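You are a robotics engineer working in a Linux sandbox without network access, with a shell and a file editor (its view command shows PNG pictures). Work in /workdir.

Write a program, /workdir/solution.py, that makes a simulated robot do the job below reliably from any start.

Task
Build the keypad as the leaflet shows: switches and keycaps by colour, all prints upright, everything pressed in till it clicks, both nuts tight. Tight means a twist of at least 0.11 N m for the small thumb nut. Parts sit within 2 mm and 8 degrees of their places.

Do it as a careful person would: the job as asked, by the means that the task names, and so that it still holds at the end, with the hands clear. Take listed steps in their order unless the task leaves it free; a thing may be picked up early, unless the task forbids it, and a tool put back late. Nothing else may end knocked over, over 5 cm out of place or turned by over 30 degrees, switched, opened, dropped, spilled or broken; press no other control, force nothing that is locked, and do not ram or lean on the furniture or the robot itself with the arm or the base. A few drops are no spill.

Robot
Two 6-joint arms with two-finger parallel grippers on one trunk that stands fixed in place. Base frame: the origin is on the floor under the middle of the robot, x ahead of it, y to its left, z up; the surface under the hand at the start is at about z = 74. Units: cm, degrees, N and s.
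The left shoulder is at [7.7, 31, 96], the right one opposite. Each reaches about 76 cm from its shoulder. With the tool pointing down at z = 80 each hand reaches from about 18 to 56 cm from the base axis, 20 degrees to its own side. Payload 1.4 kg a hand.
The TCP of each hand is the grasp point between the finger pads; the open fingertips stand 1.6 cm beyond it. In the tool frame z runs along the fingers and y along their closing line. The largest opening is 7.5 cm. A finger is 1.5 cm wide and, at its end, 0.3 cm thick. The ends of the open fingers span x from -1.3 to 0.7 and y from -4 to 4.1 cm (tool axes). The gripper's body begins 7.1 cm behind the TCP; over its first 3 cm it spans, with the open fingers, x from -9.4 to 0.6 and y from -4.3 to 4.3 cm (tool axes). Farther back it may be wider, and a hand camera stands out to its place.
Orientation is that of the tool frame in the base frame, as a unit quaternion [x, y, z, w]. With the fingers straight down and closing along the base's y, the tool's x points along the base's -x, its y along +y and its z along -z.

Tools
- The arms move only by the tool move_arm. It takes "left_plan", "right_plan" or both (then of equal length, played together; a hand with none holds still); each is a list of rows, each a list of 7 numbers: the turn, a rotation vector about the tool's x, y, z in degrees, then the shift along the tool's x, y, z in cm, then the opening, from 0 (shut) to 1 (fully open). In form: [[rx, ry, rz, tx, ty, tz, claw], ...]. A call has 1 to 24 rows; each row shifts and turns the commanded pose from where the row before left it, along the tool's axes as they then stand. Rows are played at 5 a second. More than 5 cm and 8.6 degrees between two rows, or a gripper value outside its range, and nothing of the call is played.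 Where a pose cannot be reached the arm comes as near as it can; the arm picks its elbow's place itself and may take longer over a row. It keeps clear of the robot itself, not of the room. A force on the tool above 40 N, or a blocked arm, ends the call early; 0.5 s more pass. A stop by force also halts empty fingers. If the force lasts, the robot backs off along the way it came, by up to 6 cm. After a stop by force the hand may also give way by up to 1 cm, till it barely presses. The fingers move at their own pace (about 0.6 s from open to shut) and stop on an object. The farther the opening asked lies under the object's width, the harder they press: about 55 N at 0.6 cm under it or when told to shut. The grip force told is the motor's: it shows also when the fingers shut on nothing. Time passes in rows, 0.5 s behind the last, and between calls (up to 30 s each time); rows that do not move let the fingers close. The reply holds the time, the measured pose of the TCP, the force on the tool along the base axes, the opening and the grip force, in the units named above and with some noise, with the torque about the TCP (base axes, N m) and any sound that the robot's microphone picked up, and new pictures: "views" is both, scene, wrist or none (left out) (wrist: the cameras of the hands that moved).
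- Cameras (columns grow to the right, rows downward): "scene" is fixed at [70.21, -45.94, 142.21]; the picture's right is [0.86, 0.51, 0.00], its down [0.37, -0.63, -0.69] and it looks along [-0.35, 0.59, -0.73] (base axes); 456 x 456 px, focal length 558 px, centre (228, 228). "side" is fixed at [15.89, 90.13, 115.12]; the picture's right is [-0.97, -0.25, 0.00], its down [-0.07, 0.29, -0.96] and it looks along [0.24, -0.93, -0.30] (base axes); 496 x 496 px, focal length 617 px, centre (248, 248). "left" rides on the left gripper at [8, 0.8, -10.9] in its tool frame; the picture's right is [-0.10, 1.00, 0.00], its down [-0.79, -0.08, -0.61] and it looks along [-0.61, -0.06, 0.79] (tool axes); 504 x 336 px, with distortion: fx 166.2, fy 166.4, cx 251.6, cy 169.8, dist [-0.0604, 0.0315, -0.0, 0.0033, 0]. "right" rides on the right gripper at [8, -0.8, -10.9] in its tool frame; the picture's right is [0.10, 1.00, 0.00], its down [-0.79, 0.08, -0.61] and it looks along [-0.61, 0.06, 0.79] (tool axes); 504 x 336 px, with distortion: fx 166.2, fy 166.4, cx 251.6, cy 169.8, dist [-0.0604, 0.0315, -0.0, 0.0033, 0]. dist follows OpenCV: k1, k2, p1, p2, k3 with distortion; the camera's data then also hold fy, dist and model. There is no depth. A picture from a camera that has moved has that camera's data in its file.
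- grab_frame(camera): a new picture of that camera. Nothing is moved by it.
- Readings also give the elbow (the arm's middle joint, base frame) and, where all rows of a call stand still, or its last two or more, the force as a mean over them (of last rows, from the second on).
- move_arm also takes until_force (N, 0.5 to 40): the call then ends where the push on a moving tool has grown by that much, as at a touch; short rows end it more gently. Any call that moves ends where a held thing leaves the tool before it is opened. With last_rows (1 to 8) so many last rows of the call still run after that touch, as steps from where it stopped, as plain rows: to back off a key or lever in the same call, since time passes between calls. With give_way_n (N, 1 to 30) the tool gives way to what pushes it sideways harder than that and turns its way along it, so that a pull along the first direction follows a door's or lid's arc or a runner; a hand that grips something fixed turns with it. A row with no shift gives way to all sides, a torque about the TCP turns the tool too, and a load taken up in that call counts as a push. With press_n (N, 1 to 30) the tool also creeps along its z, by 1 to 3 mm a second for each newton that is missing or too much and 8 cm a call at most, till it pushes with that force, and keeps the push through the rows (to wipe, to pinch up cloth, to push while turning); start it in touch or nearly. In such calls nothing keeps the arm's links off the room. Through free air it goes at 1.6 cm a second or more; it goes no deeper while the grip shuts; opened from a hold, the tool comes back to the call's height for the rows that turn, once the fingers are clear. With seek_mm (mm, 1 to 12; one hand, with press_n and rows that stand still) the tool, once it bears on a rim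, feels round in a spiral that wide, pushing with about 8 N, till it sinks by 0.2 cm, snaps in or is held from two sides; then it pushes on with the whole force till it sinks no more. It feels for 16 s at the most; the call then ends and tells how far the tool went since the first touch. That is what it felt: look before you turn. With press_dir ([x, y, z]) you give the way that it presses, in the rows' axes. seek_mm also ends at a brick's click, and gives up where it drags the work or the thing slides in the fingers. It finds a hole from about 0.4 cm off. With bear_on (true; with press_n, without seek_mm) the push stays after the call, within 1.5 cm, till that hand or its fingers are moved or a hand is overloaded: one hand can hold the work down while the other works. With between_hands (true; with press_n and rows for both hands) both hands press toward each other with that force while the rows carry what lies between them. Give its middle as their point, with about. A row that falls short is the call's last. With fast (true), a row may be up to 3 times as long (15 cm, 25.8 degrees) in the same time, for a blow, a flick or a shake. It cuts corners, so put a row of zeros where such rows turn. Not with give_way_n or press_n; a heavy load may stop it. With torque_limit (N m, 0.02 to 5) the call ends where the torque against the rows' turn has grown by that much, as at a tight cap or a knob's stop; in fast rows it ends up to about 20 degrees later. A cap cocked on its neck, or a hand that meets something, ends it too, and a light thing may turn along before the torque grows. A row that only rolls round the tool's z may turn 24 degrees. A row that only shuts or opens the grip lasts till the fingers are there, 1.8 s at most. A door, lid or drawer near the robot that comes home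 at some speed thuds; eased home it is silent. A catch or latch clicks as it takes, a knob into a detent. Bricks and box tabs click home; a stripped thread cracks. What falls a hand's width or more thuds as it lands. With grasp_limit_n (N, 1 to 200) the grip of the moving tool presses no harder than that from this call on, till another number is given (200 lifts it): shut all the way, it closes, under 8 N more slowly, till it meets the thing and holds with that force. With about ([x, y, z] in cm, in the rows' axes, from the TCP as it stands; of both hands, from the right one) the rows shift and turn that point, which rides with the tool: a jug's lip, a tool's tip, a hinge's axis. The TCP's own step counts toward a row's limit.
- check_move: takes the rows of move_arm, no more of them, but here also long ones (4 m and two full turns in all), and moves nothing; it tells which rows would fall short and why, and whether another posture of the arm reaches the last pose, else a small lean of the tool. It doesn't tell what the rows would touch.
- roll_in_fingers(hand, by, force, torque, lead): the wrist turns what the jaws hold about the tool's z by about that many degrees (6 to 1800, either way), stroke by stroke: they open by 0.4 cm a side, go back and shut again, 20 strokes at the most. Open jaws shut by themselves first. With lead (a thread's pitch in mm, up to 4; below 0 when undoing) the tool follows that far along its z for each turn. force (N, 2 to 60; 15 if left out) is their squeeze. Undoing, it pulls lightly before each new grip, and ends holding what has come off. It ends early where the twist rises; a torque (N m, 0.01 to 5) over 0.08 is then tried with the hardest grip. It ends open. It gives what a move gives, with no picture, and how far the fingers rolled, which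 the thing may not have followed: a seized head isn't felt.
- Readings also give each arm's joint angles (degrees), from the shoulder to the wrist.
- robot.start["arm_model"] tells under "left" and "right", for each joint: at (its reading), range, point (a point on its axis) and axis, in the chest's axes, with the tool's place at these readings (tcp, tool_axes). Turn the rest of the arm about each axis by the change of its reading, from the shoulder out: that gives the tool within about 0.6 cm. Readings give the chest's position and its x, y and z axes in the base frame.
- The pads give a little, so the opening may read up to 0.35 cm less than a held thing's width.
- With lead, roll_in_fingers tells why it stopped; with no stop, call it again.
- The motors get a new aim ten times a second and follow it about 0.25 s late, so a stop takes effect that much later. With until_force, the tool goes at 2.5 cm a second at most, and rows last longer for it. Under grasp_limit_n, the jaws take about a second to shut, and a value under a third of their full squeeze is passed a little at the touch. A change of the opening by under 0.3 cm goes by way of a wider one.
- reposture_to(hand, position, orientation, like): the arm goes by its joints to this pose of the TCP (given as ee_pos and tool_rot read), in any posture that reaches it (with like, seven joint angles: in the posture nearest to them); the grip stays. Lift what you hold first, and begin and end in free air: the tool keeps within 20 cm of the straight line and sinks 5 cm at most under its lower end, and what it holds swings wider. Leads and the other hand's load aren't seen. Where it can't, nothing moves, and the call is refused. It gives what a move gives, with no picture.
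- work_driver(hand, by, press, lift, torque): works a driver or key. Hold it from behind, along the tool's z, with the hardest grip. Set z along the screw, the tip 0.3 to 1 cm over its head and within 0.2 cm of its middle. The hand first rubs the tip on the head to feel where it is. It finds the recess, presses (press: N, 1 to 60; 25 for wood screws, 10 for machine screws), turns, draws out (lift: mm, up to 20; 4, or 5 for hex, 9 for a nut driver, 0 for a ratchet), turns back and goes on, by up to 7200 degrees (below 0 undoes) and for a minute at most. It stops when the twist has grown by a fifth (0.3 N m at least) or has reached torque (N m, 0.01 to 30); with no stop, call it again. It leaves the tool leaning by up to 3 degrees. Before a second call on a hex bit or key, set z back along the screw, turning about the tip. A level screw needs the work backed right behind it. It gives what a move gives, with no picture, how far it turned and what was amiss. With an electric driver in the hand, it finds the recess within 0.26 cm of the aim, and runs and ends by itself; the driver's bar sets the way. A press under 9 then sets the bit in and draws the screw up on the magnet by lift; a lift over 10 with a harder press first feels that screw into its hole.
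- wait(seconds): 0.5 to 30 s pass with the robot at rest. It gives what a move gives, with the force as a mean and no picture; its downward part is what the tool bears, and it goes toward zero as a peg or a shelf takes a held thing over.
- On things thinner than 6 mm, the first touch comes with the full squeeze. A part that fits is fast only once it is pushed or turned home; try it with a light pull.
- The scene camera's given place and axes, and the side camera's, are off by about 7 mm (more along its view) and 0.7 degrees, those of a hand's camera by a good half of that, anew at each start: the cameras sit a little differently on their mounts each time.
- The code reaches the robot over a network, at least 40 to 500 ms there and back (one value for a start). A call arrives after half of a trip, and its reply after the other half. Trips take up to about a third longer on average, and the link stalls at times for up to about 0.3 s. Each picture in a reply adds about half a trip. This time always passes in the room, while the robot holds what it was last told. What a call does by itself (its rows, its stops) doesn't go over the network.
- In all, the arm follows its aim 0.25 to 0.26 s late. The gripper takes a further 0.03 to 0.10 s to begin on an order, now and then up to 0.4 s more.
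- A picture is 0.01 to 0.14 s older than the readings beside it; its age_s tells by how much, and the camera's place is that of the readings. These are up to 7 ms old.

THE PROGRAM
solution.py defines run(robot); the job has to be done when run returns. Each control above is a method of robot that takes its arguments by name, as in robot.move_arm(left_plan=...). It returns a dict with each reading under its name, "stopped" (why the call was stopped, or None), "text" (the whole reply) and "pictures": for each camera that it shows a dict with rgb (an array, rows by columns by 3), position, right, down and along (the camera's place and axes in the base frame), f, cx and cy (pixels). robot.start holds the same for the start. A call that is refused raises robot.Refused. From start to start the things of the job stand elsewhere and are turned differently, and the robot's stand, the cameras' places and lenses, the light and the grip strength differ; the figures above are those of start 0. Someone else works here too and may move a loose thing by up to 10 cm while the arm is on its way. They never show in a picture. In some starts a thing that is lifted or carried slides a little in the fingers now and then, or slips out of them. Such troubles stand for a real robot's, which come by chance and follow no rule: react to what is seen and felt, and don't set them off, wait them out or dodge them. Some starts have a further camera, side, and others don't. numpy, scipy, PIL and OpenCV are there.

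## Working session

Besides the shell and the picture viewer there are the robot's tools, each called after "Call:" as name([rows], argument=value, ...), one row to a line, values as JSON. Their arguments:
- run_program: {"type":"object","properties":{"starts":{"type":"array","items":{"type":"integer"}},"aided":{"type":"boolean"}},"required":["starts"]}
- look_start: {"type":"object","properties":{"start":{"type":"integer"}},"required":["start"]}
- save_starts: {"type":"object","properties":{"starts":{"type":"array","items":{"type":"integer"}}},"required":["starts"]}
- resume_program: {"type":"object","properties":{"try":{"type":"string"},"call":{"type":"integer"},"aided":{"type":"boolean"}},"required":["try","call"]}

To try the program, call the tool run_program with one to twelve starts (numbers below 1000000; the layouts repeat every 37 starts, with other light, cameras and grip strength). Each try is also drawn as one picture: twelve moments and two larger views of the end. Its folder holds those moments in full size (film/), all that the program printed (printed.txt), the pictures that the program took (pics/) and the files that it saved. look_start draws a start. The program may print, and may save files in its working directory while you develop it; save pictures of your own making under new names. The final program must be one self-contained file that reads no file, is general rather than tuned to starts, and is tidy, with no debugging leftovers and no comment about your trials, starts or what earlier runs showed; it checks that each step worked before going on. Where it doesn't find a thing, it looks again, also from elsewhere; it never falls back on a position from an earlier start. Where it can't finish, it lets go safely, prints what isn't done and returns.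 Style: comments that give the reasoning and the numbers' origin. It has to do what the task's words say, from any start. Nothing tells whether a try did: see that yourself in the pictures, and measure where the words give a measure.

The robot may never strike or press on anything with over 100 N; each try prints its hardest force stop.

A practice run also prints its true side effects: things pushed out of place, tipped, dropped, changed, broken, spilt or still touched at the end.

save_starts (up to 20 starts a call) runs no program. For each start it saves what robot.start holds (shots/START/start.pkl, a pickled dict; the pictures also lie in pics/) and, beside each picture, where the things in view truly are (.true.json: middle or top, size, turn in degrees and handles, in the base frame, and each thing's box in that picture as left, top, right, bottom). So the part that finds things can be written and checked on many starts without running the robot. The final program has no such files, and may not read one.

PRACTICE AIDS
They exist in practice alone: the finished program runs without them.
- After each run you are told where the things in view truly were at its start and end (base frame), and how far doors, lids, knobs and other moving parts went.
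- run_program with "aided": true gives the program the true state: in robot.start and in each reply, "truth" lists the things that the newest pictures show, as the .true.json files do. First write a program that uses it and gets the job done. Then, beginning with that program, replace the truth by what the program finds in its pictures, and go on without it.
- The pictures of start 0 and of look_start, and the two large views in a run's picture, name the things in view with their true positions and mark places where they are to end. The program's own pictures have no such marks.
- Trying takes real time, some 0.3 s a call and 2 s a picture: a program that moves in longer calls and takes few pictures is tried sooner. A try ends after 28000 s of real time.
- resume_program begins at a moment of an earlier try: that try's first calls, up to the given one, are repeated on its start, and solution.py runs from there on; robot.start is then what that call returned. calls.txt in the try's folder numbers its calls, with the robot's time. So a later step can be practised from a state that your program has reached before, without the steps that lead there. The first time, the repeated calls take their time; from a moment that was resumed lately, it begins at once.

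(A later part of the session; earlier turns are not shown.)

View /tmp/show.png

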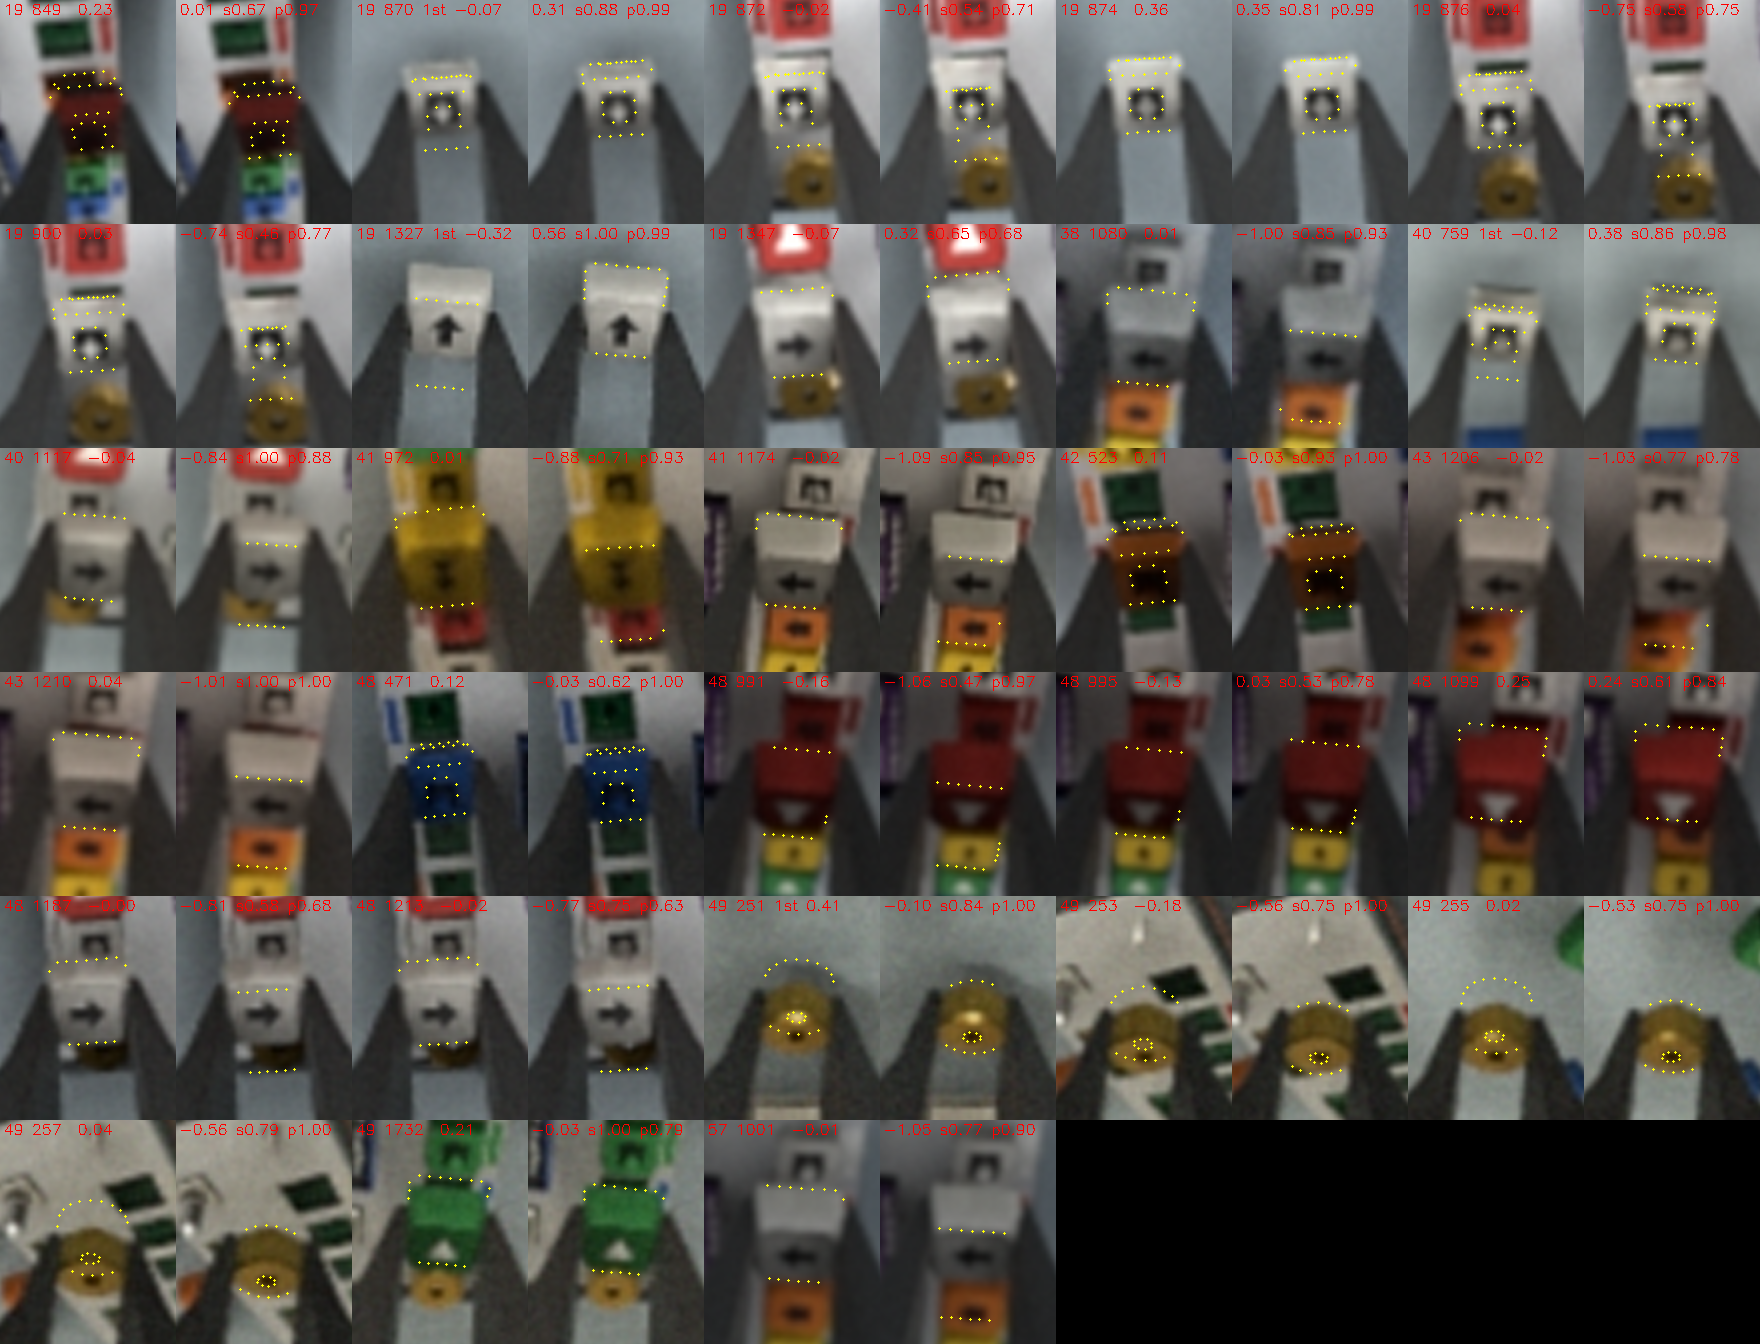

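```bash
cd /workdir; wc -l src/*.py exp/dev.py exp/dbg.py; cat src/a_geom.py src/b_shapes.py src/c_parts.py
```

```text
   106 src/a_geom.py
    88 src/b_shapes.py
    93 src/c_parts.py
   151 src/d_shot.py
   267 src/e_arm.py
   205 src/f_world.py
   220 src/fa_find.py
    68 src/fb_terrain.py
   183 src/g_plan.py
   213 src/h_bench.py
   205 src/i_carry.py
    69 src/j_feel.py
   425 src/k_job.py
    48 exp/dev.py
    16 exp/dbg.py
  2357 total
import copy
import re
from collections import namedtuple
from contextlib import contextmanager, suppress
from itertools import groupby, product

import cv2
import numpy as np
from scipy import fft, ndimage
from scipy.linalg import block_diag
from scipy.spatial.transform import Rotation

TABLE = 74.0            # height of the table top, from the task
UP = np.array([0.0, 0.0, 1.0])


class Trouble(Exception):
    """A step did not work out, but may be tried again."""


class Failure(Exception):
    """The job cannot be finished."""


# ---------------------------------------------------------------- poses

def turn(vector):
    """Rotation matrix of a rotation vector (radians)."""
    return cv2.Rodrigues(np.asarray(vector, float))[0]


def turn_vector(R):
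    return Rotation.from_matrix(R).as_rotvec()


def about_x(degrees):
    return turn([np.radians(degrees), 0, 0])


def about_y(degrees):
    return turn([0, np.radians(degrees), 0])


def about_z(degrees):
    return turn([0, 0, np.radians(degrees)])


def wrap(degrees, period=360.0):
    return (degrees + period / 2) % period - period / 2


def norm(v):
    return float(np.linalg.norm(v))


def unit(v):
    return v / np.linalg.norm(v, axis=-1, keepdims=True)


class Pose:
    """A rigid motion: `a * b` chains two, `a(points)` moves points."""

    def __init__(self, p=(0, 0, 0), R=np.eye(3)):
        self.p, self.R = np.array(p, float), np.array(R, float)

    def __mul__(self, other):
        return Pose(self(other.p), self.R @ other.R)

    def __call__(self, points):
        return np.asarray(points, float) @ self.R.T + self.p

    def inv(self):
        return Pose(-self.p @ self.R, self.R.T)

    def moved(self, shift):
        return Pose(self.p + shift, self.R)

    def raised(self, height):
        return self.moved(height * UP)

    def nudged(self, step):
        """Turned about its own origin by step[:3], then shifted by step[3:] (outer axes)."""
        return Pose(self.p + step[3:], turn(step[:3]) @ self.R)

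    def minus(self, other):
        """The step that nudges `other` to this pose."""
        return np.r_[turn_vector(self.R @ other.R.T), self.p - other.p]

    @property
    def yaw(self):
        return float(np.degrees(np.arctan2(self.R[1, 0], self.R[0, 0])))

    @property
    def tilt(self):
        return float(np.degrees(np.arccos(np.clip(self.R[2, 2], -1, 1))))


def between(a, b, pace):
    """Poses on the straight way from a to b, at most `pace` cm apart, without a itself."""
    step = b.minus(a)
    n = max(1, int(np.ceil(norm(step[3:]) / pace)))
    return [a.nudged(step * (k + 1) / n) for k in range(n)]


def standing(x, y, yaw=0.0, z=TABLE):
    return Pose([x, y, z], about_z(yaw))


# ---------------------------------------------------------------- shapes

EDGE_STEP = 0.2         # cm between edge samples: two to three pixels in a near picture


def rectangle(x, y, z, w, h):
    return np.array([[x + i * w / 2, y + j * h / 2, z] for i, j in ((-1, -1), (1, -1), (1, 1), (-1, 1))])


def circle(x, y, z, r, n=20):
    a = np.arange(n) * 2 * np.pi / n
    return np.c_[x + r * np.cos(a), y + r * np.sin(a), np.full(n, z)]


def edge_samples(a, b, normal1, normal2, outline_only):
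    """Rows of (point, direction, the two faces' normals, flag) along one edge.
    Long edges keep clear of their corners, which blur rounds off."""
    length = norm(b - a)
    n = max(1, int(length / (EDGE_STEP * (2 if length > 5 else 1))) - 1)
    places = np.linspace(EDGE_STEP, length - EDGE_STEP, n) / length if n > 1 else [0.5]
    return [np.r_[a + s * (b - a), (b - a) / length, normal1, normal2, outline_only] for s in places]


def solid(*rings, edges='outline'):
    """A convex body through level rings of corners, from the bottom up. edges: 'outline'
    (its silhouette shows), 'top' (the top's rim shows too) or 'none' (it only hides things)."""
    n = len(rings[0])
    sides = [unit(np.cross(np.roll(lo, -1, 0) - lo, hi - lo)) for lo, hi in zip(rings, rings[1:])]
    faces = [np.tile(-UP, (n, 1)), *sides, np.tile(UP, (n, 1))]
    normals = np.vstack([-UP, UP, *sides])
    offsets = np.sum(normals * np.vstack([rings[0][0], rings[-1][0], *rings[:-1]]), 1)
    samples = []
    for k, ring in enumerate(rings if edges != 'none' else ()):
        last = k == len(rings) - 1
        for i in range(n):
            samples += edge_samples(ring[i], ring[(i + 1) % n], faces[k][i], faces[k + 1][i],
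                                    not (last and edges == 'top'))
            if not last and norm(rings[k + 1][i] - ring[i]) > 2 * EDGE_STEP:
                samples += edge_samples(ring[i], rings[k + 1][i], sides[k][i - 1], sides[k][i], True)
    return Shape(samples, [(normals, offsets, np.vstack(rings))])


def mark(ring):
    """The border of a hole or a print on a level face."""
    return Shape([s for a, b in zip(ring, np.roll(ring, -1, 0)) for s in edge_samples(a, b, UP, UP, False)], [])


class Shape:
    """What a thing shows in a picture: samples along its edges, and convex bodies that hide them."""

    def __init__(self, samples, bodies):
        self.samples, self.bodies = np.array(samples, float).reshape(-1, 13), bodies

    def __add__(self, other):
        return Shape(np.vstack([self.samples, other.samples]), self.bodies + other.bodies)

    def at(self, pose):
        s = self.samples
        moved = np.c_[pose(s[:, :3]), (s[:, 3:12].reshape(-1, 3) @ pose.R.T).reshape(-1, 9), s[:, 12]]
        return Shape(moved, [(n @ pose.R.T, d + n @ pose.R.T @ pose.p, pose(c)) for n, d, c in self.bodies])

    def hiding(self):
        return Shape([], self.bodies)

    def corners(self):
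        return np.vstack([c for _, _, c in self.bodies])

    def hides(self, points, eye, skin=0.02):
        """Which lines from the points to the eye pass through a body (shrunk by skin)?"""
        hidden = np.zeros(len(points), bool)
        for normals, offsets, _ in self.bodies:
            room = offsets - skin - points @ normals.T
            pace = (eye - points) @ normals.T
            at = room / np.where(abs(pace) < 1e-9, 1e-9, pace)
            hidden |= np.where(pace < 0, at, 0).max(1, initial=0) < np.where(pace >= 0, at, 1).min(1, initial=1)
        return hidden

    def seen_from(self, eye):
        s = self.samples
        to_eye = eye - s[:, :3]
        front1, front2 = np.sum(to_eye * s[:, 6:9], 1) > 0, np.sum(to_eye * s[:, 9:12], 1) > 0
        s = s[(front1 != front2) | (front1 & (s[:, 12] == 0))]
        return s[~self.hides(s[:, :3], eye)]


NOTHING = Shape([], [])


# ---------------------------------------------------------------- the keypad and its parts
# Sizes in cm, measured in close pictures. A part's frame is in the middle of its foot, with x along
# the row of keys (blue to white) and y toward the knobs, as it sits in the finished keypad.

LENGTH, WIDTH = 16.8, 5.6
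KEY_COLOURS = ('blue', 'green', 'yellow', 'orange', 'red', 'white')     # left to right in the leaflet
KEYS = [(1.905 * (i - 2.5), -1.5) for i in range(6)]
STUDS = [(-7.4, -1.5), (7.4, -1.5)]
SHAFTS = [(-6.0, 1.5), (6.0, 1.5)]
WINDOWS = {'display': (-2.2, 1.5), 'controller': (2.3, 1.5)}


def joined(shapes):
    return sum(shapes, NOTHING)


def box(x, y, low, high, w, h, edges='outline'):
    return solid(rectangle(x, y, low, w, h), rectangle(x, y, high, w, h), edges=edges)


def post(x, y, low, high, r, n=20, edges='outline'):
    return solid(circle(x, y, low, r, n), circle(x, y, high, r, n), edges=edges)


def square(z, side):
    return rectangle(0, 0, z, side, side)


SHAPES = {
    'base': joined([box(0, 0, 0.17, 1.65, 17.72, 5.57),
                    *[box(x, 0, 1.65, 2.2, 0.34, 5.57) for x in (-8.72, 8.72)],
                    *[post(x, y, 1.85, 3.2, 0.18, 12) for x, y in STUDS]]),
    'board': joined([box(0, 0, 0, 0.14, LENGTH, WIDTH),
                     *[mark(circle(x, y, 0.14, 0.215, 8)) for x, y in STUDS + KEYS],
                     *[box(x, y, 0.14, 0.68, 1.2, 1.2, 'top') + post(x, y, 0.68, 2.1, 0.3, 8, 'none') for x, y in SHAFTS]]),
    'plate': joined([box(0, 0, 0, 0.4, LENGTH, WIDTH, 'none'), mark(rectangle(0, 0, 0.4, LENGTH, WIDTH)),
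                     *[mark(rectangle(x, y, 0.4, 1.4, 1.4)) for x, y in KEYS],
                     *[mark(rectangle(x, y, 0.4, 1.28, 1.28)) for x, y in SHAFTS],
                     *[mark(circle(x, y, 0.4, 0.21, 8)) for x, y in STUDS],
                     mark(rectangle(*WINDOWS['display'], 0.4, 3.0, 1.0)),
                     mark(rectangle(*WINDOWS['controller'], 0.4, 3.06, 1.79))]),
    'nut': post(0, 0, 0.1, 1.02, 0.79) + mark(circle(0, 0, 1.08, 0.22, 8)),
    'display': box(0, 0, 0, 0.6, 2.91, 0.87) + box(0, 0, 0.6, 1.22, 3.92, 1.83),
    'controller': box(0, 0, 0, 1.13, 3.0, 1.7) + box(0, 0, 1.13, 1.23, 3.35, 1.72)
    + box(1.33, 0, 1.23, 1.47, 0.66, 0.83, 'top'),
    'switch': joined([solid(square(0, 1.25), square(0.45, 1.38)), solid(square(0.45, 1.54), square(1.12, 1.33), edges='top'),
                      mark(square(1.12, 0.69)), box(0, 0, 1.12, 1.5, 0.4, 0.4, 'none')]),
    'cap': solid(square(0, 1.79), square(0.9, 1.55), square(1.07, 1.44)),
    'knob': post(0, 0, 0, 1.33, 0.965) + mark(circle(0, 0, 1.48, 0.79)),
}
LONG_PARTS = ('base', 'board', 'plate')

# Colours as multiples of the table's.
PAINT = {'blue': (0.45, 0.61, 0.95), 'green': (0.52, 0.84, 0.53), 'yellow': (1.36, 1.09, 0.42),
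         'orange': (1.29, 0.73, 0.41), 'red': (1.12, 0.47, 0.44), 'white': (1.44, 1.33, 1.25),
         'brass': (1.07, 0.83, 0.42), 'black': (0.26, 0.24, 0.25), 'navy': (0.33, 0.33, 0.38),
         'purple': (0.61, 0.39, 0.66), 'steel': (1.05, 0.98, 0.95)}


def mirrored(*half):
    """An outline that is symmetric about the x axis, from its upper half."""
    return np.array([*half, *[(x, -y) for x, y in half[::-1]]])


FORWARD = mirrored((-0.42, 0.31), (0.0, 0.02), (0.0, 0.31), (0.46, 0.0))
PRINTS = {'blue': (-FORWARD, 'white'),
          'green': (mirrored((-0.28, 0.39), (0.38, 0.0)), 'white'),
          'yellow': (FORWARD, 'black'),
          'orange': (mirrored((-0.35, 0.27), (0.02, 0.27), (0.02, 0.4), (0.45, 0.0))[:, ::-1], 'black'),
          'red': (mirrored((-0.38, 0.17), (-0.05, 0.17), (0.36, 0.44)), 'white'),
          'white': (mirrored((-0.42, 0.13), (0.0, 0.13), (0.0, 0.35), (0.42, 0.0))[:, ::-1], 'black')}


def face(kind, colour):
    """A small part's top: its height, the half sizes of its inner part, and the patches on it."""
    if kind == 'cap':
        return 1.06, (0.56, 0.56), [PRINTS[colour]]
    if kind == 'switch':
        return 1.12, (0.56, 0.56), [(square(0, 0.69), 'black'), (square(0, 0.36), colour)]
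    if kind == 'nut':
        return 1.07, (0.48, 0.48), [(circle(0, 0, 0, 0.22), 'black')]
    if kind == 'knob':
        return 1.47, (0.72, 0.72), [(circle(0, 0, 0, 1.1), 'steel'), (circle(0, 0, 0, 0.79), 'black')]
    if kind == 'display':
        return 1.22, (1.6, 0.68), [(rectangle(0, -0.47, 0, 3.0, 0.2), 'steel')]
    return 1.3, (1.56, 0.6), [(rectangle(0.2, 0, 0, 0.7, 0.7), 'black'), (rectangle(1.33, 0, 0, 0.66, 0.83), 'white')]


SMALL_PARTS = [('nut', 'brass'), ('nut', 'brass'), ('display', 'navy'), ('controller', 'purple'),
               *[(kind, colour) for kind in ('switch', 'cap') for colour in KEY_COLOURS],
               ('knob', 'black'), ('knob', 'black')]
```

```bash
cd /workdir; cat src/d_shot.py src/e_arm.py
```

```text
# ---------------------------------------------------------------- pictures

# Silhouette of a finger as its hand's camera sees it: (x, distance from the pad's face, z)
# in tool axes, down the front edge, round the tip and up the back edge. Measured in pictures.
FINGER = np.array([(0.70, 2.09, -4.30), (0.70, 1.13, -2.01), (0.68, 0.74, -1.03), (0.68, 0.49, 0.45),
                   (0.70, 0.26, 1.60), (0.70, 0.01, 1.60), (-0.41, 0.0, 1.60), (-1.88, 0.03, 0.04),
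                   (-3.94, 0.18, -2.25)])
FINGER_ROOT = np.array([(-4.5, 0.0, -4.0), (0.7, 0.0, -6.5), (0.7, 2.6, -6.5), (0.7, 2.3, -4.6)])
PALM = np.array([(0.7, -4.6, -4.8), (0.7, 4.6, -4.8), (0.7, 4.9, -8.0), (0.0, 4.0, -13.5),
                 (0.0, -4.0, -13.5), (0.7, -4.9, -8.0)])
TIP = 1.6               # the fingertips stand so far beyond the TCP, from the task


def finger(outline, opening, side):
    return (outline + [0, opening / 2, 0]) * [1, side, 1]


def sample(image, pixels):
    """Interpolated image values at an array of pixel places with two axes before the last."""
    pixels = pixels.astype(np.float32)
    return cv2.remap(image, pixels[..., 0], pixels[..., 1], cv2.INTER_CUBIC, borderMode=cv2.BORDER_REPLICATE)


class Shot:
    """A picture of a hand's camera. `pose` is the best known place of the camera in the room."""

    def __init__(self, picture, arm):
        self.rgb = picture['rgb'].astype(np.float32)
        self.focal = np.array([picture['f'], picture['fy']])
        self.centre = np.array([picture['cx'], picture['cy']])
        self.lens = np.array(picture['dist'], float)
        self.arm, self.read, self.joints, self.opening = arm, arm.read, arm.joints, arm.opening
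        self.slip = np.zeros(6)
        self.locate()
        self.mask_gripper()

    def locate(self):
        """Work out the camera's pose anew. Tells how the arm's errors and the slip nudge it."""
        tool, J = self.arm.corrected(self.read, self.joints)
        self.pose = tool.nudged(self.slip) * self.arm.mount
        A = lever(self.pose.p - tool.p)
        return np.c_[A @ J, both(tool.R), A]

    def mask_gripper(self):
        clear = np.zeros(self.rgb.shape[:2], np.uint8)
        clear[2:-2, 2:-2] = 1
        outline = np.vstack([FINGER, FINGER_ROOT])
        for corners in (finger(outline, self.opening, -1), finger(outline, self.opening, 1), PALM):
            pixels = self.pixels(self.arm.mount.inv()(corners))
            cv2.fillPoly(clear, [np.round(pixels * 16).astype(np.int32)], 0, shift=4)
        self.clearance = cv2.distanceTransform(clear, cv2.DIST_L2, 3)

    @property
    def colours(self):
        """The picture divided by the table's colour, which takes out the camera's cast and gain."""
        return self.rgb / self.arm.table_colour.astype(np.float32)

    def pixels(self, points):
        """Pixels of points given in camera axes (OpenCV's lens model)."""
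        k1, k2, p1, p2, k3 = self.lens
        x, y = np.moveaxis(points[..., :2] / np.maximum(points[..., 2:], 0.5), -1, 0)
        r = x * x + y * y
        gain = 1 + r * (k1 + r * (k2 + r * k3))
        bent = np.stack([x * gain + 2 * p1 * x * y + p2 * (r + 2 * x * x),
                         y * gain + p1 * (r + 2 * y * y) + 2 * p2 * x * y], -1)
        return np.clip(bent * self.focal + self.centre, -2e3, 2e3)

    def project(self, points):
        return self.pixels(self.pose.inv()(points))

    def rays(self, pixels):
        camera = np.array([[self.focal[0], 0, self.centre[0]], [0, self.focal[1], self.centre[1]], [0, 0, 1]])
        flat = cv2.undistortPoints(np.array(pixels, float).reshape(-1, 1, 2), camera, self.lens)[:, 0]
        return unit(np.c_[flat, np.ones(len(flat))]) @ self.pose.R.T

    def on_level(self, pixels, z):
        rays = self.rays(pixels)
        return self.pose.p + rays * (z - self.pose.p[2]) / np.minimum(rays[:, 2:], -0.05)

    def clear(self, pixels, margin=1.5):
        """Which pixels lie in the picture and off the gripper?"""
        rows, columns = self.clearance.shape
        u = np.clip(np.round(pixels[..., 0]), 0, columns - 1).astype(int)
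        v = np.clip(np.round(pixels[..., 1]), 0, rows - 1).astype(int)
        return self.clearance[v, u] > margin

    def edges_near(self, pixels, normals, reach, rising=False):
        """How far along each normal the strongest near edge lies (pixels), and its step in colour.
        rising: only edges from dark to bright count."""
        along = np.arange(-reach - 1, reach + 1.01, 0.5)
        profile = sample(self.rgb, pixels[:, None] + along[:, None] * normals[:, None])
        change = profile[:, 2:] - profile[:, :-2]
        slope = np.maximum(change.sum(2), 0) / 3 ** 0.5 if rising else np.linalg.norm(change, axis=2)
        left, middle, right = slope[:, :-2], slope[:, 1:-1], slope[:, 2:]
        along = along[2:-2]
        peaks = np.where((middle >= left) & (middle > right), middle, 0)
        best = np.arange(len(pixels)), np.argmax(peaks * np.exp(-0.7 * (along / reach) ** 2), 1)
        bend = np.minimum(left[best] - 2 * middle[best] + right[best], -1e-6)
        return along[best[1]] + 0.25 * np.clip((left[best] - right[best]) / bend, -1, 1), peaks[best]


class Fit:
    """A shape's pose, refined until its edges lie on the edges in some pictures.

    spread: the prior's standard deviations about the guess (three turns in radians, three shifts
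    in cm, room axes). reach: how far off the guess may be (pixels). behind: what may hide the shape.
    info, pull: what the pictures alone tell of those six numbers. in_view: the part of the edges
    that is in clear view, share: the part of those that was found, count: how many that is."""

    MIN_STEP = 9.0      # grey levels per pixel; the grain stays below it
    EDGE_SD = 0.45      # pixels; more than one sample's scatter, as neighbours err alike

    def __init__(self, shots, shape, guess, spread, reach=3.0, behind=None):
        self.pose, self.info, self.share, self.count, self.in_view = guess, np.zeros((6, 6)), 0.0, 0, 0.0
        prior = np.diag(np.asarray(spread, float) ** -2)
        for k, r in enumerate(r for r in (12, 9, 9, 6, 6, 4.5, 3, 3, 2, 1.5, 1.5) if r <= reach):
            if k % 3 == 0:
                samples = [shape.seen_from(self.pose.inv()(shot.pose.p)) for shot in shots]
                whole = sum(map(len, samples))
                if behind is not None:
                    samples = [s[~behind.hides(self.pose(s[:, :3]), shot.pose.p, -0.12)] for s, shot in zip(samples, shots)]
            rows = np.vstack([np.zeros((0, 8)), *[self.measure(shot, s, r) for s, shot in zip(samples, shots)]])
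            if len(rows) < 5:
                return
            J, offset, strength = rows[:, :6], rows[:, 6], rows[:, 7]
            found = strength > self.MIN_STEP
            pull, step = prior @ guess.minus(self.pose), np.zeros(6)
            for width in (0.6, 0.3, 0.2, 0.2):
                weight = found * np.minimum(1, strength / 30) / (1 + ((offset - J @ step) / (width * r)) ** 2)
                self.info = (J.T * weight) @ J / self.EDGE_SD ** 2
                step = np.linalg.solve(self.info + prior, (J.T * weight) @ offset / self.EDGE_SD ** 2 + pull)
            self.pose = self.pose.nudged(step)
        self.pull = (J.T * weight) @ (offset - J @ step) / self.EDGE_SD ** 2
        self.count = int(np.sum(found & (abs(offset - J @ step) < 0.7)))
        self.share, self.in_view = self.count / len(found), len(found) / whole

    def measure(self, shot, samples, reach):
        """Per edge sample in clear view: how the six numbers move it across its edge,
        how far off the picture's edge lies, and how strong that is."""
        points, along = self.pose(samples[:, :3]), samples[:, 3:6] @ self.pose.R.T
        pixels = shot.project(points + np.vstack([np.zeros(3), 0.01 * np.eye(3)])[:, None])
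        clear = shot.clear(pixels[0], 1.0 + 0.5 * reach)
        if not clear.any():
            return np.zeros((0, 8))
        pixels, rates = pixels[0, clear], 100 * (pixels[1:, clear] - pixels[0, clear])
        normals = unit(np.einsum('an,anb->nb', along[clear].T, rates)[:, ::-1] * [1, -1] + 1e-12)
        rates = np.einsum('anb,nb->na', rates, normals)
        return np.column_stack([np.cross(points[clear] - self.pose.p, rates), rates,
                                *shot.edges_near(pixels, normals, reach)])


# ---------------------------------------------------------------- the arms

DOWN = np.diag([-1.0, 1.0, -1.0])       # fingers straight down, closing along y
FULL_OPENING = 7.5
# Where the hand cameras ride on the tool by design (place in cm, turn in degrees).
MOUNTS = {'left': ((8.01, 0.775, -10.835), (-28.47, -31.36, 91.76)),
          'right': ((8.01, -0.777, -10.84), (-30.59, -27.71, 81.10))}
MOUNT_SPREAD = np.r_[np.full(3, 0.005), np.full(3, 0.3)]
# The robot keeps a ball round each gripper and one round its camera (middle in tool axes, radius)
# off the front top edge (x, z) of its own body. Fitted to the answers of check_move.
BALLS = [((-4.3, 0, -5.8), 9.7), ((8.3, 0, -12.1), 4.9)]
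BODY = np.array([13.9, 83.0])
# The body as the hand cameras see it: a slab that overhangs the table's near edge.
SLAB_FRONT = 17.3
SLAB = box(0, 0, 81.5, 85.2, 2 * SLAB_FRONT, 100, 'none')


def body_room(read):
    return min(norm(np.maximum(read(middle)[::2] - BODY, 0)) - radius for middle, radius in BALLS)


class Ear:
    """Counts the catches by their sound: one snaps as it takes, and pops as it lets go again."""

    def __init__(self):
        self.snaps = self.pops = 0

    def note(self, reply):
        sounds = ' '.join(re.findall('heard:.*', reply['text']))
        self.snaps += sounds.count('snap')
        self.pops += sounds.count('pop')


class Chain:
    """The six joints of an arm, from the robot's own model."""

    JOINTS = [0, 1, 3, 4, 5, 6]         # the model's third joint is a dummy

    def __init__(self, model, chest):
        self.zero = np.array(model['at'])[self.JOINTS]
        self.low, self.high = np.array(model['range'])[self.JOINTS].T
        self.points = chest(np.array(model['point'])[self.JOINTS])
        self.axes = unit(np.array(model['axis'])[self.JOINTS]) @ chest.R.T
        self.tool = chest * Pose(model['tcp'], Rotation.from_matrix(np.array(model['tool_axes']).T).as_matrix())

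    def forward(self, joints):
        """The tool's pose, and how it is nudged by one degree of each joint."""
        R, p, axes, points = np.eye(3), np.zeros(3), [], []
        for axis, point, angle in zip(self.axes, self.points, np.radians(joints - self.zero)):
            axes.append(R @ axis)
            points.append(R @ point + p)
            R = R @ turn(axis * angle)
            p = points[-1] - R @ point
        tool = Pose(p, R) * self.tool
        return tool, np.radians(np.c_[axes, np.cross(axes, tool.p - points)].T)

    def inverse(self, pose, joints):
        """Joint angles for a pose, by damped least squares, and by how much they miss it (cm)."""
        weight = np.array([20, 20, 20, 1, 1, 1])
        for _ in range(30):
            tool, J = self.forward(joints)
            miss, J = pose.minus(tool) * weight, J * weight[:, None]
            if norm(miss) < 0.002:
                break
            step = np.linalg.solve(J.T @ J + 3e-4 * np.eye(6), J.T @ miss)
            joints = np.clip(joints + step * min(1, 25 / abs(step).max()), self.low, self.high)
        return joints, norm(miss)


class Arm:
    """One arm. Its methods speak of the tool's true pose; `errors` links that to the readings.

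    errors: per joint an offset, a part that grows with the angle and a part that grows with
    the weight's lever (degrees); then a shift of the shoulder and a nudge of the camera."""

    SPREAD = np.r_[np.full(6, 3.0), np.full(12, 1.0), np.full(3, 0.3)]
    STIFFNESS = np.array([80, 80, 80, 10, 10, 10.0])       # N m per radian, from the force readings
    MIDDLE = np.array([0, 35, 85, 55, 90, 0.0])      # a usual working posture

    def __init__(self, robot, name, ear):
        start = robot.start
        self.robot, self.name, self.side = robot, name, 1 if name == 'left' else -1
        self.chain = Chain(start['arm_model'][name], Pose(start['chest position'], np.array(start['chest axes']).T))
        self.shoulder = self.chain.points[0]
        self.design = Pose(MOUNTS[name][0], turn(np.radians(MOUNTS[name][1])))
        self.errors, self.ear = np.zeros(27), ear
        self.note(start)
        self.aim, self.claw, self.astray = self.read, min(1.0, self.opening / FULL_OPENING), True
        self.slip = np.zeros(6)         # what the errors left unexplained in the newest picture

    def note(self, reply):
        self.reply = reply
        self.read = Pose(reply[self.name + '_ee_pos'], Rotation.from_quat(reply[self.name + '_tool_rot']).as_matrix())
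        self.joints = np.array(reply[self.name + '_joint angles'])[Chain.JOINTS]
        self.joints = self.chain.inverse(self.read, self.joints)[0]     # the pose is read more finely
        self.opening = reply[self.name + '_grip_width']
        self.force = np.array(reply[self.name + '_wrist_force'])  #D
        self.ear.note(reply)

    @property
    def mount(self):
        return self.design.nudged(self.errors[21:])

    @property
    def tool(self):
        return self.corrected(self.read, self.joints)[0].nudged(self.slip)

    def corrected(self, read, joints):
        """The true pose for a reading, and how it is nudged by each of the errors but the camera's."""
        told, J = self.chain.forward(joints)
        parts = np.c_[np.eye(6), np.diag((joints - self.MIDDLE) / 60), np.diag(np.degrees(J[5]) / 30)]
        true, J = self.chain.forward(joints + parts @ self.errors[:18])
        return (true * told.inv() * read).moved(self.errors[18:21]), np.c_[J @ parts, np.eye(6)[:, 3:]]

    def bearing(self, point):
        return float(np.degrees(np.arctan2(*(point - self.shoulder)[1::-1])))

    def solve(self, pose):
        """The reading and the joint angles at which the tool truly has this pose (None: out of reach)."""
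        bearing = self.bearing(pose.p)
        roll = wrap(np.degrees(np.arctan2(-pose.R[0, 1], pose.R[1, 1])) - bearing)
        joints = self.MIDDLE + self.side * np.array([-bearing, 0, 0, 0, 0, np.clip(roll, -110, 110)])
        read = pose = pose.nudged(-self.slip)
        for _ in range(3):
            joints, miss = self.chain.inverse(read, joints)
            if miss > 3:
                break
            read = read * self.corrected(read, joints)[0].inv() * pose
        return (read, joints) if miss < 0.02 else (None, None)

    def leant(self, pose):
        """The pose with the fingers leaning away from the shoulder as far as it takes to reach it."""
        outward = about_z(self.bearing(pose.p))
        for lean in range(0, 65, 8):
            leaning = Pose(pose.p, outward @ about_y(-lean) @ outward.T @ pose.R)
            if self.solve(leaning)[0]:
                return leaning
        return pose

    def rows_through(self, poses, scale=1.0):
        """Rows from the commanded pose through some others, and where they end. The robot rounds
        rows to hundredths, so each row also makes up for the rounding of the one before."""
        aim, rows = self.aim, []
        for pose in poses:
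            start, step = aim, pose.minus(aim)
            n = int(max(1, np.ceil(max(norm(step[3:]) / 4.9, np.degrees(norm(step[:3])) / 8.4) / scale)))
            for k in range(1, n + 1):
                d = aim.inv() * start.nudged(step * k / n)
                row = np.round([*np.degrees(turn_vector(d.R)), *d.p, self.claw], 2)
                aim = aim * Pose(row[3:6], turn(np.radians(row[:3])))
                rows.append(row.tolist())
        return rows, aim

    def follow(self, poses, rest=0, **options):
        """Command a row of poses (as they are to be read), then stand still for some rows.
        Tells whether all was played; if not, the robot has set the commanded pose anew."""
        rows, self.aim = self.rows_through(poses, 3 if options.get('fast') else 1)
        rows += [[0] * 6 + [self.claw]] * rest
        for k in range(0, len(rows), 24):
            self.note(self.robot.move_arm(**{self.name + '_plan': rows[k:k + 24]}, views='none', **options))
            if self.reply['stopped'] or 'out of reach' in self.reply['text']:
                self.aim, self.astray = self.read, True
                return False
        return True

    def play(self, path, rest=0, **options):
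        """Command a row of joint angles."""
        return self.follow([self.chain.forward(joints)[0] for joints in path], rest, **options)

    @property
    def command(self):
        return self.chain.inverse(self.aim, self.joints)[0]

    def glide(self, joints, rows, rest=0, **options):
        return self.play(np.linspace(self.command, joints, rows + 1)[1:], rest, **options)

    def lead(self, joints, force):
        """How far the command has to lead each joint for the tool to push with a force (a vector)."""
        return np.degrees(force @ np.degrees(self.chain.forward(joints)[1][3:]) / 100 / self.STIFFNESS)

    def reach(self, pose):
        """The joint angles for a true pose."""
        joints = self.solve(pose)[1]
        if joints is None:
            raise Trouble(f'the {self.name} hand cannot reach {pose.p.round(1)}')
        return joints

    def allows(self, *poses):
        """Would the robot let the arm go through these poses? It keeps clear of its own body."""
        stations = [self.command, *map(self.reach, poses)]
        path = [joints for a, b in zip(stations, stations[1:]) for joints in np.linspace(a, b, 5)[1:]]
        rows = self.rows_through([self.chain.forward(joints)[0] for joints in path], 20)[0]
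        reply = self.robot.check_move(**{self.name + '_plan': rows})
        self.ear.note(reply)
        return 'fall short' not in reply['text']

    def rebase(self):
        """Rows are steps from the commanded pose, which no reading tells. A move by the joints sets it."""
        if self.astray:
            with suppress(self.robot.Refused):
                self.note(self.robot.reposture_to(hand=self.name, position=self.aim.p.tolist(),
                                                  orientation=Rotation.from_matrix(self.aim.R).as_quat().tolist(),
                                                  like=self.reply[self.name + '_joint angles']))
                self.astray = False

    def move(self, pose, pace=4.5):
        """Go straight to a near pose, `pace` cm a row at most."""
        return self.follow(between(self.aim, self.chain.forward(self.reach(pose))[0], pace))

    def shift(self, step, pace=4.5):
        """Nudge the commanded pose by a shift, or by a turn and a shift (room axes)."""
        return self.follow(between(self.aim, self.aim.nudged(np.r_[np.zeros(6 - len(step)), step]), pace))

    def press(self, height, force):
        """Go straight down to a height, and push with a force if something holds the tool there."""
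        joints = self.reach(Pose([*self.tool.p[:2], height], self.tool.R))
        self.glide(joints + self.lead(joints, -force * UP), 3, 1)

    def correction(self, miss):
        """The joints' turns that take out a sideways miss. The elbow and the shoulder, which have the most
        friction, are left alone; the shoulder makes up the height as it comes down."""
        weight, turns = np.array([4, 4, 8, 1, 1, 1]), np.zeros(6)
        J = self.chain.forward(self.joints)[1][:, [0, 1, 3, 4, 5]] * weight[:, None]
        turns[[0, 3, 4, 5]] = np.linalg.lstsq(J, miss * weight, rcond=None)[0][[0, 2, 3, 4]]
        return turns

    def push(self, force):
        """Push with a force (a vector) where the tool is."""
        self.glide(self.joints + self.lead(self.joints, force), 3)

    def rise(self, height):
        """Go straight up from where the tool is. The shoulder's friction is taken up first, as the other
        joints would run ahead of it and draw the fingers inward by 0.4 cm."""
        start, slack = self.tool, -0.9 * np.eye(6)[1]
        self.play([self.reach(self.leant(start.raised(z))) + slack for z in np.linspace(0, height, 4)])

    def grip(self, opening, **options):
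        self.claw = min(1.0, opening / FULL_OPENING)
        self.follow([], 2, **options)

    def shoot(self):
        self.note(self.robot.move_arm(**{self.name + '_plan': [[0] * 6 + [self.claw]]}, views='wrist'))
        return Shot(self.reply['pictures'][self.name], self)

    def find_mount(self, shots):
        """Fit the open fingers' outline: that tells how the camera truly sits on the tool.
        In the mean of several pictures the fingers stay sharp and the background evens out."""
        shot = copy.copy(shots[0])
        shot.rgb = np.mean([s.rgb for s in shots], 0)
        ends = np.array([(a, b) for side in (-1, 1) for outline in [finger(FINGER, shot.opening, side)[::-side]]
                         for a, b in zip(outline, outline[1:])])
        edges = np.array([s[:6] for a, b in ends for s in edge_samples(a, b, UP, UP, False)])[::2]
        nudge, prior = np.zeros(6), np.diag(MOUNT_SPREAD ** -2)
        for reach in (10, 7, 5, 4, 3, 2, 2, 1.5, 1.5):
            def seen(step, points=edges[:, :3]):
                return shot.pixels(self.design.nudged(nudge + step).inv()(points))
            pixels = seen(0)
            normals = unit((seen(0, edges[:, :3] + 0.01 * edges[:, 3:]) - pixels)[:, ::-1] * [1, -1])
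            offset, strength = shot.edges_near(pixels, normals, reach, rising=True)
            J = np.stack([np.sum((seen(1e-4 * e) - pixels) * normals, 1) * 1e4 for e in np.eye(6)], 1)
            weight = (strength > 20) / (1 + (offset / (0.3 * reach)) ** 2) / Fit.EDGE_SD ** 2
            info = (J.T * weight) @ J + prior
            nudge = nudge + np.linalg.solve(info, (J.T * weight) @ offset - prior @ nudge)
        self.errors[21:], self.mount_covariance = nudge, np.linalg.inv(info)
        return float(np.mean((strength > 20) & (abs(offset) < 0.6)))
```

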